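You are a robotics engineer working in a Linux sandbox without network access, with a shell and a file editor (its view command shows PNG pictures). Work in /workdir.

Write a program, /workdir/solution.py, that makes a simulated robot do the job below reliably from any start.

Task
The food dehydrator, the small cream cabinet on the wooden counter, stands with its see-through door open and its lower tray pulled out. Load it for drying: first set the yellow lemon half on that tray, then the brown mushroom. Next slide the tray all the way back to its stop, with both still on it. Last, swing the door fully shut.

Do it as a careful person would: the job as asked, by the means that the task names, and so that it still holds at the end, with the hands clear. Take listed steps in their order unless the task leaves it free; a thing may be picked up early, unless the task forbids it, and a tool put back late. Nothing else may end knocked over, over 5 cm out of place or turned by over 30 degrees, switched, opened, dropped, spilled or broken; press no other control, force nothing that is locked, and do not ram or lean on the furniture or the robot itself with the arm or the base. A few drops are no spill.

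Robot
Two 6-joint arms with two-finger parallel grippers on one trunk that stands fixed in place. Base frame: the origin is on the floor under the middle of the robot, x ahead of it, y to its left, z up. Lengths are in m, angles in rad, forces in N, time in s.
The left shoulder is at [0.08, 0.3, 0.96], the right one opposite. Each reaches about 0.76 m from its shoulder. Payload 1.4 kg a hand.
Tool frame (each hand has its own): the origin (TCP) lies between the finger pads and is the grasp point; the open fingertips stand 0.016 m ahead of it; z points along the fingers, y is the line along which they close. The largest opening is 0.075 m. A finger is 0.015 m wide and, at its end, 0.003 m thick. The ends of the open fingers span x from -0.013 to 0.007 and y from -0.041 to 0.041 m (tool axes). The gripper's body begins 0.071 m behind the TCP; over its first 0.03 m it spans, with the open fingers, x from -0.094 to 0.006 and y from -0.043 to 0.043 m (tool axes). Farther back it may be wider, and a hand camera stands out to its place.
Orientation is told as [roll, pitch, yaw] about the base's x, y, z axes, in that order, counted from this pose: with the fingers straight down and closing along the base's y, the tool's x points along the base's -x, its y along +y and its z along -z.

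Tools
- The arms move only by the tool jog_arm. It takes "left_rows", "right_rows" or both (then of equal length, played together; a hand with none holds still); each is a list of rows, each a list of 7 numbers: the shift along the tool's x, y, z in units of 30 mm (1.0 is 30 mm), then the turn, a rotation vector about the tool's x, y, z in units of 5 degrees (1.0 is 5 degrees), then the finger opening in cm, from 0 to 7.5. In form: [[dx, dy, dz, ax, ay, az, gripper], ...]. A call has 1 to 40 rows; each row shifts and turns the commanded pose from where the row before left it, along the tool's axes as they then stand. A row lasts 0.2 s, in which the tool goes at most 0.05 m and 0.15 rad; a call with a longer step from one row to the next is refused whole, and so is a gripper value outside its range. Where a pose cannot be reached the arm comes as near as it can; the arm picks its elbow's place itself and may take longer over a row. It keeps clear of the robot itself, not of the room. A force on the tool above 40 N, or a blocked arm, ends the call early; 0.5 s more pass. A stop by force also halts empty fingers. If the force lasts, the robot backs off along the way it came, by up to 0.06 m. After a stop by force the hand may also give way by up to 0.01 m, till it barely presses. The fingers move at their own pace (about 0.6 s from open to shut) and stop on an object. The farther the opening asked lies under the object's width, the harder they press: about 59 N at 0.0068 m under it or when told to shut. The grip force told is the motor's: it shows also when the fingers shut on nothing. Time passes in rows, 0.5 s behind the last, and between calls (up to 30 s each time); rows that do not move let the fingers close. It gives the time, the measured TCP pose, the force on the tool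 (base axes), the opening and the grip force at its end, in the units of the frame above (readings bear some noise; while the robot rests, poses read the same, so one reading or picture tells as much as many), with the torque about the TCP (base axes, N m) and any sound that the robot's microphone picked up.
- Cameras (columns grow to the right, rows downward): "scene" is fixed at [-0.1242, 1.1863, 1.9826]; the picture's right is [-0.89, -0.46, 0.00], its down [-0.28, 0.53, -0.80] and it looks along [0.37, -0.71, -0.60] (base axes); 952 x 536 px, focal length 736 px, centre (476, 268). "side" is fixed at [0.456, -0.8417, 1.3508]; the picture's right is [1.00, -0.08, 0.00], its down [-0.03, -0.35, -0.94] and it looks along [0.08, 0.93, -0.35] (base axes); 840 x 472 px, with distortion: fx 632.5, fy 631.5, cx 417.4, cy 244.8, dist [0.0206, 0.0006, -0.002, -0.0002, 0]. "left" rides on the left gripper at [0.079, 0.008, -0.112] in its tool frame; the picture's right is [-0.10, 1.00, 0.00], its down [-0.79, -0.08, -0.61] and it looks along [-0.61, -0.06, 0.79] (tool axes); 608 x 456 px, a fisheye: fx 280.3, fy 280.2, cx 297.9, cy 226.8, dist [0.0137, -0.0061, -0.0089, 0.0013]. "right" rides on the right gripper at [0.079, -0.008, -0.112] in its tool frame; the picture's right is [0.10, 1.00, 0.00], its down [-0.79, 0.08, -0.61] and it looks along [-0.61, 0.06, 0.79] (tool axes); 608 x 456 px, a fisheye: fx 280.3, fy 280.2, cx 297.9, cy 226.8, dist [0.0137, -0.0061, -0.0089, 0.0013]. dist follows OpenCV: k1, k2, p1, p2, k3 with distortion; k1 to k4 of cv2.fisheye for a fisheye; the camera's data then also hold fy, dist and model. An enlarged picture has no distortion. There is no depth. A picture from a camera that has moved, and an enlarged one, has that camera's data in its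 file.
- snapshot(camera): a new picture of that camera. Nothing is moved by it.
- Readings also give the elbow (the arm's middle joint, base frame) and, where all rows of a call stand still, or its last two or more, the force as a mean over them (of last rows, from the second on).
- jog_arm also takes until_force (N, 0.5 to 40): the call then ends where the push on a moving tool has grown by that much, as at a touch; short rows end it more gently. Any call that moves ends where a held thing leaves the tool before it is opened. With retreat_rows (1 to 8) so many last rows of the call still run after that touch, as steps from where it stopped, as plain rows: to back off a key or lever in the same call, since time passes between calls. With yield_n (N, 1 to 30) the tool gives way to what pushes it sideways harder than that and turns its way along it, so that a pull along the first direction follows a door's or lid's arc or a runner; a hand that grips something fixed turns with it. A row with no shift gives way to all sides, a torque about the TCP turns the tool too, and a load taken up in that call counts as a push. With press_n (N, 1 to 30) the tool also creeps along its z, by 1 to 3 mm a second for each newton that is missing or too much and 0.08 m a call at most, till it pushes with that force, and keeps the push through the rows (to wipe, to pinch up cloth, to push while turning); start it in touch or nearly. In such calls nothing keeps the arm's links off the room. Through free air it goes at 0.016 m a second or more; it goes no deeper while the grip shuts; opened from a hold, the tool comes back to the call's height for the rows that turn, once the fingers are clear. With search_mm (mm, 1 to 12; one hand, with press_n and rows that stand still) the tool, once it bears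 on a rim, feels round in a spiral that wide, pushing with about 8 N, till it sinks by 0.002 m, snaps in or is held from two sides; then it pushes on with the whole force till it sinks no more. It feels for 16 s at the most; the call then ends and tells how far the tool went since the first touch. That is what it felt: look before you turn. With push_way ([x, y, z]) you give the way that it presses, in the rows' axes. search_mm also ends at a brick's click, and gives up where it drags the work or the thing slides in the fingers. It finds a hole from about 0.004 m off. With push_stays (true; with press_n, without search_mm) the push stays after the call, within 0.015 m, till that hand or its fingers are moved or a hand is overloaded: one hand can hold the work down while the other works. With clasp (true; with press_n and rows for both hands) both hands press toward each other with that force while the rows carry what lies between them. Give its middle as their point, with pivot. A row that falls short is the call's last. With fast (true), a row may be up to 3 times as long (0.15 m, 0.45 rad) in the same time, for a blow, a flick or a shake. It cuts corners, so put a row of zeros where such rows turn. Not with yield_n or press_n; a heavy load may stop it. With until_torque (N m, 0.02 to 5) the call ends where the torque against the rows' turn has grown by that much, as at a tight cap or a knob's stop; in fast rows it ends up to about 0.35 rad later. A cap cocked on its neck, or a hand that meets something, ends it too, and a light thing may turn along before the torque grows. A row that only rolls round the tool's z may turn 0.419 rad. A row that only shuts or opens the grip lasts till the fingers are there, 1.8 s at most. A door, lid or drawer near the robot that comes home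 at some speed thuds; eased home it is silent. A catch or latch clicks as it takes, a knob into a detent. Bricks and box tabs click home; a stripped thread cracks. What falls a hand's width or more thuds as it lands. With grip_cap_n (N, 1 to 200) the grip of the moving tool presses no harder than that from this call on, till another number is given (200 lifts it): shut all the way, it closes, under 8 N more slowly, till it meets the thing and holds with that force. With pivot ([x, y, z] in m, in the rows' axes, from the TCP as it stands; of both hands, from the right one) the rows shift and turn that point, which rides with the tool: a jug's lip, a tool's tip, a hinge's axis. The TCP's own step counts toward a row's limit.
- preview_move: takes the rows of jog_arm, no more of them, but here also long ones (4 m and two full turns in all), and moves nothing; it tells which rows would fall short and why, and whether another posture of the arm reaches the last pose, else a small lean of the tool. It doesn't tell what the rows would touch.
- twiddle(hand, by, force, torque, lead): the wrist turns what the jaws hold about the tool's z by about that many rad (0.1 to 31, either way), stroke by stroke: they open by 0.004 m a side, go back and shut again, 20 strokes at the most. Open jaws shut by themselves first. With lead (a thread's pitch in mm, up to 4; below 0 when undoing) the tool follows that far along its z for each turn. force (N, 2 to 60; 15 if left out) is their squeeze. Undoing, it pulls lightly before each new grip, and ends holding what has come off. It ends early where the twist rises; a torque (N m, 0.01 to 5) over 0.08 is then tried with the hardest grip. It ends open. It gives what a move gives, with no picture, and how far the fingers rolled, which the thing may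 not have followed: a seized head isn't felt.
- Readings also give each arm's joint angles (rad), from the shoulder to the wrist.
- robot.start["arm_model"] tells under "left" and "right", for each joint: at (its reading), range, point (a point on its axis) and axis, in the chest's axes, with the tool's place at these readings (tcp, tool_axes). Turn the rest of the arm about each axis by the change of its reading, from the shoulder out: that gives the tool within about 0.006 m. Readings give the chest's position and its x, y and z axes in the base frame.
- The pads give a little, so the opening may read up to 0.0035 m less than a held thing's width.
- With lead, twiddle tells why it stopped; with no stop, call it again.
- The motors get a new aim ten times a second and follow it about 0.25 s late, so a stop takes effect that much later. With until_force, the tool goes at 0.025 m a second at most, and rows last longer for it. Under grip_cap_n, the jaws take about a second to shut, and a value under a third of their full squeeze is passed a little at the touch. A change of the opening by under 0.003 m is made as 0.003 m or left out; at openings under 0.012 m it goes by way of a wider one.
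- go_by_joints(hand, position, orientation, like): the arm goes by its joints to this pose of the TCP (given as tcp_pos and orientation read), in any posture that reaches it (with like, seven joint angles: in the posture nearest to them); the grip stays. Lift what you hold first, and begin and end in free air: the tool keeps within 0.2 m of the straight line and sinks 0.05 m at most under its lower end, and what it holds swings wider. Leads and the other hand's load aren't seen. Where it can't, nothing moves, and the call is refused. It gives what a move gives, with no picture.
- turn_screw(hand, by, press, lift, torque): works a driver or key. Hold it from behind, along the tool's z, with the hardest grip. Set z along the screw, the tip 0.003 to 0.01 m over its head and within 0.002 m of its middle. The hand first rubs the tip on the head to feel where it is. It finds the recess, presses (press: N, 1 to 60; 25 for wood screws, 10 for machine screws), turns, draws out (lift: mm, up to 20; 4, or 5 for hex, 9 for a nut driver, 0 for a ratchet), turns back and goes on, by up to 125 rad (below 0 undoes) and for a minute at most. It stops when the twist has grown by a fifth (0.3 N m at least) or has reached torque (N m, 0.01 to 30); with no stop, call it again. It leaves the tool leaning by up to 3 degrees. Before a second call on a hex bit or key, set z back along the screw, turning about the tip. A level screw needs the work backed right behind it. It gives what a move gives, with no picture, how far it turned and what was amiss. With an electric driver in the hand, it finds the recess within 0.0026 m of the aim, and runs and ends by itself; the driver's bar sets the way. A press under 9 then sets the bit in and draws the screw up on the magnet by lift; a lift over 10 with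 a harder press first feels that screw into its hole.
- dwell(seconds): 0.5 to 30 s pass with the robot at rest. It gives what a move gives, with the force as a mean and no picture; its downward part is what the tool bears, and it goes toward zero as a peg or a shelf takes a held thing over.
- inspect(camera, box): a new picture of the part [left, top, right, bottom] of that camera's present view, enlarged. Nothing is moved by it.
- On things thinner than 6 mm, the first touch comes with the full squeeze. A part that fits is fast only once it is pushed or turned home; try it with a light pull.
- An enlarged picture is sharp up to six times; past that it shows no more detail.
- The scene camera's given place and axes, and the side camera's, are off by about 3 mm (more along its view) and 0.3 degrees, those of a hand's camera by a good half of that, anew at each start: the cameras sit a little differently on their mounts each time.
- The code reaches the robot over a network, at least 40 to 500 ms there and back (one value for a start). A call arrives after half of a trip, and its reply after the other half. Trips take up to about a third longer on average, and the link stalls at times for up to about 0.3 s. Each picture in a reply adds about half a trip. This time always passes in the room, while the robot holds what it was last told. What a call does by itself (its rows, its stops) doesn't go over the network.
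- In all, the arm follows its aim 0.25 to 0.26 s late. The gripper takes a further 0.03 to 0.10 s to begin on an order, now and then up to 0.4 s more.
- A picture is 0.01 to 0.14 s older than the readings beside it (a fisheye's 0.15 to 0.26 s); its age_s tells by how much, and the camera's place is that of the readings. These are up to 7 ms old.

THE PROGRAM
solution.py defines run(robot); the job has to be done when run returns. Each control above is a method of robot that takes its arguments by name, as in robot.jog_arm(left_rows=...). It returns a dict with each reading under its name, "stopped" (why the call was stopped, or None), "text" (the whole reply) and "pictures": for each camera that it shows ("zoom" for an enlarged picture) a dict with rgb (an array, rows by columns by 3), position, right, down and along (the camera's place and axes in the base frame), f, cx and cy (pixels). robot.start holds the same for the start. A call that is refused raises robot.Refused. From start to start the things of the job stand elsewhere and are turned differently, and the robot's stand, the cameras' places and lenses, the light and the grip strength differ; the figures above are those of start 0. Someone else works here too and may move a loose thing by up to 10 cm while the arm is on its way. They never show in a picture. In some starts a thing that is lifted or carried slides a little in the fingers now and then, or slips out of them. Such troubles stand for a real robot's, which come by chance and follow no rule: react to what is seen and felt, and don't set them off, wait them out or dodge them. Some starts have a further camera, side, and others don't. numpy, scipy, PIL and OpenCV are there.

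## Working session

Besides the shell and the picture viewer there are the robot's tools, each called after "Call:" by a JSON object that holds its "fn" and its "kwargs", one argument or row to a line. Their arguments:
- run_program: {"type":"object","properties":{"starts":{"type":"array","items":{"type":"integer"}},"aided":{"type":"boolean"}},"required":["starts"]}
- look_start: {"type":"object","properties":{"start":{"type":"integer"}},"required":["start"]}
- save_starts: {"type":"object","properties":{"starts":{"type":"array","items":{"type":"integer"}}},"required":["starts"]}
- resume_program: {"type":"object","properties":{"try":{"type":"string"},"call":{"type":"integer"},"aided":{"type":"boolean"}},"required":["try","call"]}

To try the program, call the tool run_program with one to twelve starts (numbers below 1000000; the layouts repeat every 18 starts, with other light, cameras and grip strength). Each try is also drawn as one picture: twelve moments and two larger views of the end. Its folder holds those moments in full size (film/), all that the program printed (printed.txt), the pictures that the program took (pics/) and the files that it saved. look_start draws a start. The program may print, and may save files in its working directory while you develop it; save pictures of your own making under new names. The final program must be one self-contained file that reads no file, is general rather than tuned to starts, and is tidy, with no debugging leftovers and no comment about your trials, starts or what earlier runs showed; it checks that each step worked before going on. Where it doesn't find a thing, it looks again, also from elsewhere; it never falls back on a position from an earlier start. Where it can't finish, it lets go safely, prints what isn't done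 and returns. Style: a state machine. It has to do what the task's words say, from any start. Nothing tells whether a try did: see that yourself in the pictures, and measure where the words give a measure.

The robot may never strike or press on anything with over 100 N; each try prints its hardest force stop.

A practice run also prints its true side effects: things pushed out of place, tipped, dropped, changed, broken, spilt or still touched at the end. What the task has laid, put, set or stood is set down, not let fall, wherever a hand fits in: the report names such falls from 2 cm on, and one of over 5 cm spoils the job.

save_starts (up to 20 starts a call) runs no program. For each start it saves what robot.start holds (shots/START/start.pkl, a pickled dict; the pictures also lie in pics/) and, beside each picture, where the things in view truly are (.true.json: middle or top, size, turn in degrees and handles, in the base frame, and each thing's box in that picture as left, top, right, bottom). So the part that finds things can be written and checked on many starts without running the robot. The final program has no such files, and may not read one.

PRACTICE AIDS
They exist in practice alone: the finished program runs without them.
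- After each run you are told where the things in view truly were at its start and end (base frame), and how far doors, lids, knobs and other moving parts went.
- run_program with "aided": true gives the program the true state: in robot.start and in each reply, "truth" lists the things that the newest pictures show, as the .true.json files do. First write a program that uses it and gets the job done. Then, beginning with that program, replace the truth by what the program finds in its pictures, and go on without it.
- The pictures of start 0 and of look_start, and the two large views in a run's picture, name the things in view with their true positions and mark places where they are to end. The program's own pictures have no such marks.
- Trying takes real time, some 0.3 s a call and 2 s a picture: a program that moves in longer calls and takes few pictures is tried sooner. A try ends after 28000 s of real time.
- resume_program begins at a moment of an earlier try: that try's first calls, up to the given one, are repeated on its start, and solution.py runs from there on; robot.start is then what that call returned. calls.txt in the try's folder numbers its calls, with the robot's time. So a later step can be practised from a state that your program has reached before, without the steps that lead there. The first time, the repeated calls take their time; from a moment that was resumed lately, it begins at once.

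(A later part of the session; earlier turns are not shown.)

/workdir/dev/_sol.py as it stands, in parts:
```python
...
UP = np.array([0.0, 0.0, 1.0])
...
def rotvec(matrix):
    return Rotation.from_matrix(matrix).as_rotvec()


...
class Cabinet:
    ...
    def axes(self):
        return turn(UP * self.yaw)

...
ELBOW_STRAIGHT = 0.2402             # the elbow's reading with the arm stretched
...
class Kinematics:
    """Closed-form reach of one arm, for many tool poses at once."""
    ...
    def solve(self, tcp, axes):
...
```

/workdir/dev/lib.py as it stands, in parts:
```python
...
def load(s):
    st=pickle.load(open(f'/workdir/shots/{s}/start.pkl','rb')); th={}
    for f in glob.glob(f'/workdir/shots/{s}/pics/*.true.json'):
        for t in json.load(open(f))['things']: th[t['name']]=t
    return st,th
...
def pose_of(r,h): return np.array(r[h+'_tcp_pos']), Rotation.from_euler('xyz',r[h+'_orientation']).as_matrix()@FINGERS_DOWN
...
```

Call:
{"fn": "run_program", "kwargs": {
  "starts": [12],
  "aided": true
}}

```text
start 12: the program ran to its end; ended at 127 s after 238 calls; force stops 0; side effects: none; picture: runs/005_start12/film.png
truly, at the start (base frame, m): lemon half middle [0.553, -0.293, 0.915], turned -136.0 degrees; lower dehydrator tray mesh top [0.69, 0.03, 0.943], turned -90.0 degrees; mushroom middle [0.683, -0.318, 0.922], turned 95.0 degrees; lower dehydrator tray middle [0.687, 0.03, 0.943], slid to 0.16 (shut 0.0, open 0.17); dehydrator door middle [0.576, 0.211, 1.0], turned to 108.0 degrees (shut 0.0, open 110.0); tumble dryer start button middle [0.501, 0.415, 0.76], slid to -0.0 (shut 0.0, open 0.002); empty ginger ale can middle [0.6, -0.49, 0.944], turned -90.0 degrees; tumble dryer power button middle [0.501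, 0.52, 0.76], slid to -0.0 (shut 0.0, open 0.002); empty lemonade can middle [0.61, -0.575, 0.944], turned -90.0 degrees; tumble dryer program dial middle [0.493, 0.675, 0.776], turned to 0.0 degrees (shut 0.0, open 315.0)
truly, at the end (base frame, m): lemon half middle [0.553, -0.293, 0.915], turned -136.0 degrees; lower dehydrator tray mesh top [0.69, 0.03, 0.943], turned -90.0 degrees; mushroom middle [0.683, -0.318, 0.922], turned 95.0 degrees; lower dehydrator tray middle [0.687, 0.03, 0.943], slid to 0.16 (shut 0.0, open 0.17); dehydrator door middle [0.576, 0.211, 1.0], turned to 108.0 degrees (shut 0.0, open 110.0); dehydrator dial middle [0.709, -0.06, 1.13], turned to 0.0 degrees (shut 0.0, open 180.0); upper dehydrator tray middle [0.847, 0.03, 1.018], slid to 0.0 (shut 0.0, open 0.17); food dehydrator middle [0.85, 0.03, 1.03], turned -90.0 degrees; tumble dryer power button middle [0.501, 0.52, 0.76], slid to -0.0 (shut 0.0, open 0.002); food dehydrator cord middle [1.049, -0.112, 0.933]; empty ginger ale can middle [0.6, -0.49, 0.944], turned -90.0 degrees; can crusher lever middle [0.962, -0.37, 1.194], turned to -0.0 degrees (shut 0.0, open 104.0); food dehydrator plug middle [1.088, -0.18, 1.08], turned -90.0 degrees; empty lemonade can middle [0.61, -0.575, 0.944], turned -90.0 degrees; left charger contact middle [0.882, -0.595, 0.931], slid to -0.0 (shut 0.0, open 0.007); tumble dryer program dial middle [0.493, 0.675, 0.776], turned to 0.0 degrees (shut 0.0, open 315.0)
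truly, parts that move: lower dehydrator tray slides from 0 (shut) to 170 (open) mm: 160 at the start, 160 to 160 on the way, 160 at the end; dehydrator door turns from 0 (shut) to 110 (open) degrees: 108 at the start, 108 to 108 on the way, 108 at the end; tumble dryer start button slides from 0 (shut) to 2 (open) mm: -0 at the start, -0 to -0 on the way, -0 at the end; tumble dryer power button slides from 0 (shut) to 2 (open) mm: -0 at the start, -0 to -0 on the way, -0 at the end; tumble dryer program dial turns from 0 (shut) to 315 (open) degrees: 0 at the start, 0 to 0 on the way, 0 at the end; dehydrator dial turns from 0 (shut) to 180 (open) degrees: 0 at the start, 0 to 0 on the way, 0 at the end; upper dehydrator tray slides from 0 (shut) to 170 (open) mm: 0 at the start, 0 to 0 on the way, 0 at the end; can crusher lever turns from 0 (shut) to 104 (open) degrees: -0 at the start, -0 to -0 on the way, -0 at the end
```

```bash
cd /workdir/dev && cat > t_hyst.py <<'E'
from lib import *
log,pre=pickle.load(open('/workdir/runs/005_start12/log.pkl','rb')); st,_=load(12); K=Kinematics(st,'right')
def ik(tcp,axes):
    at=K.solve(tcp,axes); outward=np.cross(at.sideways,UP); fu=lambda v:np.arctan2(v@outward,v[2])
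    a=fu(at.elbow-at.shoulder); b=fu(at.knuckle-at.elbow)-a+ELBOW_STRAIGHT; c=fu(at.wrist-at.knuckle)-a-b
    return np.array([np.arctan2(outward[1],outward[0]),a,b,(c+np.pi)%(2*np.pi)-np.pi,np.pi/2+np.arcsin(axes[:,2]@at.sideways),np.arctan2(axes[:,1]@at.across,axes[:,0]@at.across)])
np.set_printoptions(precision=1,suppress=True,linewidth=200)
for i,(tag,p,R,r) in enumerate(log):
    q,Q=pose_of(r,'right'); j=np.array(r['right_joint angles'])[[0,1,3,4,5,6]]
    if tag in('start','m','out') or i%2==0:
        print(tag,(p*1000).round().astype(int),'err',(q-p)*1000,np.degrees(rotvec(Q@R.T)),'dq',np.degrees(ik(q,Q)-ik(p,R)),'el',j[2],ik(p,R)[2].round(2),np.array(r['right_wrist_force']).round().astype(int),'OUT' if any('reach' in k for k in r) else '')
last=None
for t,n,s,x in pre:
    ok='short' in x
    if ok!=last: print(t,round(n,3),round(s,4),x[:200])
    last=ok
print(ik(*pose_of(log[3][3],'right')).round(3).tolist(),log[3][3]['right_joint angles'])
E
python3 t_hyst.py
```

```text
start [ 400 -300  900] err [ -2.5   2.6 -15.9] [ 0.4 -0.1  0.6] dq [ 0.3  0.2  3.3 -3.7  0.4  0.3] el 1.628 1.57 [ 0  0 -1] 
m [ 400 -250 1000] err [ -2.7   1.2 -17.1] [0.5 0.3 0.9] dq [-0.1 -0.4  4.4 -3.6  0.8  0.7] el 1.695 1.62 [1 0 1] 
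m [ 500 -250 1040] err [ -2.4   3.2 -18.3] [0.4 0.4 0.7] dq [ 0.2  0.1  3.8 -3.5  0.7 -0.1] el 1.92 1.85 [4 1 2] 
m [ 620 -220 1000] err [ -5.8   2.6 -11.9] [ 0.3 -0.5  0.9] dq [ 0.1 -1.3  5.  -4.2  0.8  0.2] el 1.491 1.4 [-6 -2 -2] 
a0 [ 622 -220 1000] err [ -5.2   3.2 -11. ] [ 0.4 -0.7  0.9] dq [ 0.2 -1.3  4.9 -4.3  0.7  0.2] el 1.478 1.39 [-6 -2 -2] 
a0 [ 626 -220 1000] err [ -4.3   3.4 -11.4] [ 0.4 -0.8  0.9] dq [ 0.2 -1.2  4.9 -4.6  0.7  0.2] el 1.454 1.37 [-6 -2 -2] 
a0 [ 630 -220 1000] err [ -4.6   3.8 -11.1] [ 0.4 -0.8  0.9] dq [ 0.3 -1.3  5.  -4.6  0.7  0.1] el 1.431 1.34 [-6 -2 -2] 
a0 [ 630 -220 1000] err [ -3.4   4.2 -11.5] [ 0.4 -0.8  0.9] dq [ 0.3 -1.   4.6 -4.5  0.6  0.1] el 1.424 1.34 [-1  0  0] 
a0 [ 626 -220 1000] err [ -1.9   3.9 -16.7] [ 0.3 -0.1  0.9] dq [ 0.2 -0.   3.9 -4.   0.7  0.1] el 1.438 1.37 [4 0 0] 
a0 [ 622 -220 1000] err [ -2.4   3.8 -21.5] [0.2 0.6 0.9] dq [ 0.2  0.5  3.8 -3.7  0.7  0.2] el 1.459 1.39 [6 1 1] 
a0 [ 618 -220 1000] err [ -3.5   3.4 -22.1] [0.1 0.8 1. ] dq [ 0.2  0.4  3.9 -3.5  0.8  0.2] el 1.487 1.41 [6 2 1] 
a0 [ 614 -220 1000] err [ -3.7   3.3 -21.6] [0.2 0.7 1. ] dq [ 0.2  0.3  4.  -3.7  0.8  0.2] el 1.51 1.44 [6 0 0] 
a0 [ 610 -220 1000] err [ -3.2   3.8 -21.8] [0.2 0.7 1. ] dq [ 0.2  0.5  3.9 -3.7  0.7  0.2] el 1.529 1.46 [5 0 1] 
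a0 [ 610 -220 1000] err [ -4.7   3.4 -21.4] [0.1 0.8 1. ] dq [ 0.2  0.2  4.1 -3.5  0.8  0.2] el 1.536 1.46 [-1  0 -1] 
a0 [ 614 -220 1000] err [ -6.3   3.6 -17. ] [0.2 0.2 0.9] dq [ 0.3 -0.7  4.8 -4.   0.6  0.2] el 1.525 1.44 [-5  0 -1] 
a0 [ 618 -220 1000] err [ -5.1   4.1 -12.6] [ 0.3 -0.5  0.8] dq [ 0.3 -1.1  4.8 -4.4  0.5  0.1] el 1.501 1.41 [-6  0 -2] 
a2 [ 620 -220 1002] err [ -4.4   4.5 -12.9] [ 0.4 -0.7  0.9] dq [ 0.4 -1.   4.9 -4.6  0.6  0.1] el 1.485 1.4 [-5 -1 -2] 
a2 [ 620 -220 1006] err [ -3.8   4.4 -12.9] [ 0.4 -0.7  0.9] dq [ 0.3 -0.9  4.8 -4.6  0.6  0.1] el 1.47 1.38 [0 1 0] 
a2 [ 620 -220 1010] err [ -4.5   4.1 -15.3] [ 0.3 -0.5  0.9] dq [ 0.3 -1.   5.3 -4.9  0.6  0.1] el 1.459 1.37 [-4 -1 -2] 
a2 [ 620 -220 1010] err [ -4.    4.4 -13.1] [ 0.3 -0.5  0.9] dq [ 0.3 -0.9  4.7 -4.3  0.6  0.1] el 1.452 1.37 [-1  0  0] 
a2 [ 620 -220 1006] err [ -4.1   4.6 -10.1] [ 0.3 -0.5  0.9] dq [ 0.4 -1.   4.1 -3.7  0.6  0.1] el 1.456 1.38 [2 0 1] 
a2 [ 620 -220 1002] err [ -4.8   4.3 -10.5] [ 0.3 -0.4  0.8] dq [ 0.4 -1.   4.2 -3.6  0.5  0.1] el 1.471 1.4 [2 0 2] 
a2 [ 620 -220  998] err [-4.7  4.2 -8.5] [ 0.3 -0.5  0.9] dq [ 0.3 -1.1  3.9 -3.4  0.6  0.1] el 1.48 1.41 [1 0 3] 
a2 [ 620 -220  994] err [-4.3  4.1 -7. ] [ 0.4 -0.5  0.9] dq [ 0.3 -1.   3.5 -3.1  0.6  0.1] el 1.489 1.42 [-1 -1  0] 
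a2 [ 620 -220  990] err [-4.7  4.8 -7.1] [ 0.4 -0.7  0.9] dq [ 0.4 -1.1  3.7 -3.4  0.5  0.1] el 1.506 1.44 [0 1 2] 
a2 [ 620 -220  990] err [-4.7  4.6 -7.9] [ 0.4 -0.7  0.9] dq [ 0.4 -1.1  3.9 -3.5  0.6  0.1] el 1.51 1.44 [-1  0  0] 
a2 [ 620 -220  994] err [ -4.7   4.8 -12. ] [ 0.4 -0.7  0.9] dq [ 0.4 -1.   4.7 -4.4  0.5  0.1] el 1.51 1.42 [-7 -1 -2] 
a2 [ 620 -220  998] err [ -4.    4.3 -12.4] [ 0.4 -0.7  0.9] dq [ 0.3 -0.9  4.6 -4.5  0.6  0.1] el 1.494 1.41 [-4 -1 -1] 
a1 [ 620 -218 1000] err [ -4.8   3.4 -13.9] [ 0.3 -0.4  0.9] dq [ 0.2 -0.9  4.9 -4.4  0.7  0.2] el 1.491 1.4 [-4 -1 -2] 
a1 [ 620 -214 1000] err [ -4.7   3.2 -12.7] [ 0.4 -0.7  0.9] dq [ 0.2 -1.1  5.  -4.6  0.8  0.2] el 1.485 1.4 [-3 -1 -1] 
a1 [ 620 -210 1000] err [ -3.5   3.1 -11.4] [ 0.4 -0.8  0.9] dq [ 0.2 -0.9  4.6 -4.5  0.8  0.2] el 1.475 1.39 [-6 -2 -2] 
a1 [ 620 -210 1000] err [ -3.7   4.4 -11.3] [ 0.4 -0.8  0.9] dq [ 0.3 -0.9  4.5 -4.4  0.6  0.1] el 1.475 1.39 [-2  0 -1] 
a1 [ 620 -214 1000] err [ -3.4   6.1 -11.5] [ 0.4 -0.8  0.7] dq [ 0.6 -0.8  4.4 -4.4  0.3 -0.2] el 1.475 1.4 [-1  0  0] 
a1 [ 620 -218 1000] err [ -2.6   6.1 -11.2] [ 0.5 -0.8  0.4] dq [ 0.6 -0.6  4.  -4.2  0.1 -0.4] el 1.477 1.4 [1 0 1] 
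a1 [ 620 -222 1000] err [ -2.3   5.6 -11.4] [ 0.6 -0.7  0.3] dq [ 0.5 -0.6  4.  -4.3  0.1 -0.6] el 1.477 1.4 [2 1 1] 
a1 [ 620 -226 1000] err [ -2.    5.5 -12.4] [ 0.6 -0.5  0.3] dq [ 0.5 -0.3  3.7 -4.   0.2 -0.5] el 1.478 1.41 [2 1 1] 
a1 [ 620 -230 1000] err [ -2.8   5.8 -14.7] [ 0.5 -0.2  0.3] dq [ 0.6 -0.3  4.  -4.   0.1 -0.6] el 1.484 1.41 [2 2 2] 
a1 [ 620 -230 1000] err [ -2.6   4.5 -14.7] [ 0.5 -0.2  0.5] dq [ 0.3 -0.3  4.  -4.   0.4 -0.4] el 1.485 1.41 [2 1 0] 
a1 [ 620 -226 1000] err [ -3.    3.1 -15.2] [ 0.5 -0.1  0.6] dq [ 0.1 -0.3  4.1 -4.   0.7 -0.1] el 1.485 1.41 [ 1 -1  0] 
a1 [ 620 -222 1000] err [ -3.9   3.7 -15.4] [ 0.3 -0.1  0.9] dq [ 0.2 -0.5  4.4 -4.1  0.7  0.1] el 1.485 1.4 [1 0 0] 
pitch [ 620 -220 1000] err [ -3.7   3.8 -17.8] [0.1 0.3 0.8] dq [ 0.3 -0.   3.9 -3.6  0.5  0.1] el 1.501 1.43 [4 1 1] 
pitch [ 620 -220 1000] err [ -4.2   3.5 -21.8] [0.1 1.  0.8] dq [ 0.2  0.5  3.7 -3.2  0.6  0.1] el 1.552 1.49 [6 1 1] 
pitch [ 620 -220 1000] err [ -5.4   3.2 -22.4] [0.2 0.5 0.8] dq [ 0.2  0.   4.8 -4.4  0.6  0.1] el 1.571 1.49 [-2 -1 -2] 
pitch [ 620 -220 1000] err [ -3.9   2.9 -12.2] [ 0.3 -0.7  0.8] dq [ 0.2 -0.9  4.6 -4.5  0.7  0.2] el 1.513 1.43 [-3 -1  0] 
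pitch [ 620 -220 1000] err [ -4.9   3.8 -11.9] [ 0.2 -0.8  0.9] dq [ 0.3 -1.3  5.2 -4.8  0.5  0.2] el 1.466 1.37 [-9 -2 -2] 
pitch [ 620 -220 1000] err [ -4.3   4.  -10.7] [ 0.2 -0.8  0.8] dq [ 0.4 -1.3  4.9 -4.4  0.4  0.2] el 1.401 1.31 [-10  -1  -3] 
pitch [ 620 -220 1000] err [ -3.6   4.  -17.9] [0.2 0.4 0.7] dq [ 0.3 -0.1  4.  -3.5  0.4 -0. ] el 1.414 1.34 [-3 -1  0] 
m [ 590 -220 1000] err [ -3.4   1.3 -11.2] [ 0.2 -0.7  0.6] dq [ 0.1 -1.9  5.9 -4.7  0.4  0.4] el 1.204 1.1 [-1 -1  0] 
m [ 590 -220 1000] err [ -3.9   3.  -19.4] [0.4 0.6 0.6] dq [ 0.2  0.3  3.7 -3.4  0.6 -0.2] el 1.641 1.57 [8 0 1] 
m [ 590 -220 1000] err [ -2.4   3.6 -19.5] [0.6 0.8 0.8] dq [ 0.1  1.4  2.3 -2.9  0.9 -0.4] el 1.951 1.91 [5 1 1] 
m [ 620 -220 1000] err [ -6.6   5.7 -12.1] [ 0.3 -0.9  0.6] dq [ 0.7 -1.1  5.1 -4.9  0.1 -0.1] el 1.63 1.54 [-6  0 -2] 
out [ 628 -219 1000] err [ -6.2   5.3 -11.4] [ 0.3 -0.9  0.5] dq [ 0.6 -1.2  5.  -4.8 -0.  -0.2] el 1.583 1.49 [-7 -1 -2] 
out [ 636 -218 1000] err [ -6.4   5.5 -11.2] [ 0.3 -1.   0.5] dq [ 0.6 -1.3  5.3 -5.  -0.  -0.2] el 1.541 1.45 [-5 -1 -2] 
out [ 644 -217 1000] err [ -6.    5.5 -11.2] [ 0.3 -1.   0.5] dq [ 0.6 -1.3  5.3 -5.1 -0.  -0.2] el 1.492 1.4 [-6 -2 -1] 
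out [ 652 -216 1000] err [ -6.2   5.3 -12. ] [ 0.3 -1.   0.5] dq [ 0.6 -1.4  5.7 -5.3  0.  -0.2] el 1.447 1.35 [-6  0 -1] 
out [ 660 -214 1000] err [ -5.7   5.  -11.2] [ 0.3 -1.   0.4] dq [ 0.6 -1.5  5.6 -5.2 -0.1 -0.2] el 1.393 1.29 [-6 -1 -1] 
out [ 668 -213 1000] err [ -5.1   5.3 -11.7] [ 0.3 -1.   0.4] dq [ 0.6 -1.4  5.7 -5.3 -0.1 -0.2] el 1.337 1.23 [-6 -1 -1] 
out [ 675 -212 1000] err [ -5.7   5.4 -11.2] [ 0.3 -1.   0.4] dq [ 0.6 -1.7  6.1 -5.4 -0.1 -0.2] el 1.283 1.17 [-6  0 -2] 
out [ 683 -211 1000] err [ -5.8   5.8 -10.6] [ 0.3 -1.   0.4] dq [ 0.6 -1.9  6.3 -5.5 -0.1 -0.2] el 1.223 1.11 [-7  0 -2] 
out [ 691 -210 1000] err [ -6.    5.9 -10.6] [ 0.3 -1.   0.4] dq [ 0.6 -2.2  6.9 -5.7 -0.1 -0.2] el 1.164 1.04 [-8 -2 -4] 
out [ 699 -209 1000] err [ -5.5   5.8 -10.7] [ 0.3 -1.1  0.4] dq [ 0.6 -2.4  7.3 -6.  -0.1 -0.2] el 1.096 0.96 [-7 -2 -2] 
out [ 707 -208 1000] err [ -5.7   6.2 -10.6] [ 0.3 -1.1  0.4] dq [ 0.6 -2.8  8.1 -6.4 -0.1 -0.2] el 1.023 0.88 [-8 -1 -3] 
out [ 715 -207 1000] err [-5.7  5.9 -9. ] [ 0.3 -1.1  0.4] dq [ 0.6 -3.3  8.7 -6.6 -0.1 -0.2] el 0.941 0.78 [-8 -1 -1] 
out [ 723 -205 1000] err [-5.1  6.1 -8.6] [ 0.3 -1.1  0.4] dq [ 0.6 -3.9  9.9 -7.1 -0.1 -0.2] el 0.84 0.66 [-11  -2  -3] 
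out [ 731 -204 1000] err [-5.   6.2 -8.8] [ 0.3 -1.1  0.4] dq [ 0.6 -5.6 13.5 -9.  -0.1 -0.2] el 0.738 0.49 [-9 -2 -3] 
out [ 739 -203 1000] err [-4.8  6.1 -7.1] [ 0.3 -1.1  0.3] dq [  0.6  -8.4  18.9 -11.6  -0.1  -0.2] el 0.586 0.24 [-10  -1  -3] 
out [ 747 -202 1000] err [-5.7  6.3 -8.9] [ 0.3 -1.1  0.3] dq [ 0.6 -2.6  7.2 -5.7 -0.2 -0.3] el 0.391 0.24 [-6 -1 -1] 
out [ 755 -201 1000] err [-13.7   5.1  -8.8] [ 0.3 -1.1  0.3] dq [ 0.6 -2.9  7.2 -5.4 -0.2 -0.3] el 0.391 0.24 [-5 -1 -1] OUT
out [ 763 -200 1000] err [-21.5   4.   -8.8] [ 0.3 -1.1  0.3] dq [ 0.6 -3.   6.8 -4.9 -0.2 -0.3] el 0.391 0.24 [-6 -1 -1] OUT
40 0.03 0.0212 every row is in reach
40 0.07 -0.0136 right hand would fall short: row 1 (row 1: the arm can't take that pose from this posture; short by 0.004 m and 0.0 rad; no clear posture reaches the last pose from here; it does with the tool turned 
55 0.03 0.0844 every row is in reach
55 0.14 -0.0139 right hand would fall short: row 1 (row 1: the arm is stretched; short by 0.006 m and 0.0 rad; no clear posture reaches the last pose from here; it does with the tool turned by [0.035, -0.262, 0.0] ra
70 0.03 0.1426 every row is in reach
70 0.195 -0.0107 right hand would fall short: row 1 (row 1: the arm is stretched; short by 0.003 m and 0.0 rad; no clear posture reaches the last pose from here; it does with the tool turned by [0.052, -0.524, 0.0] ra
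[0.154, 0.463, 1.49, 0.22, 1.542, -0.026] [0.154, 0.463, 0.0, 1.491, 0.22, 1.599, 0.026]
```

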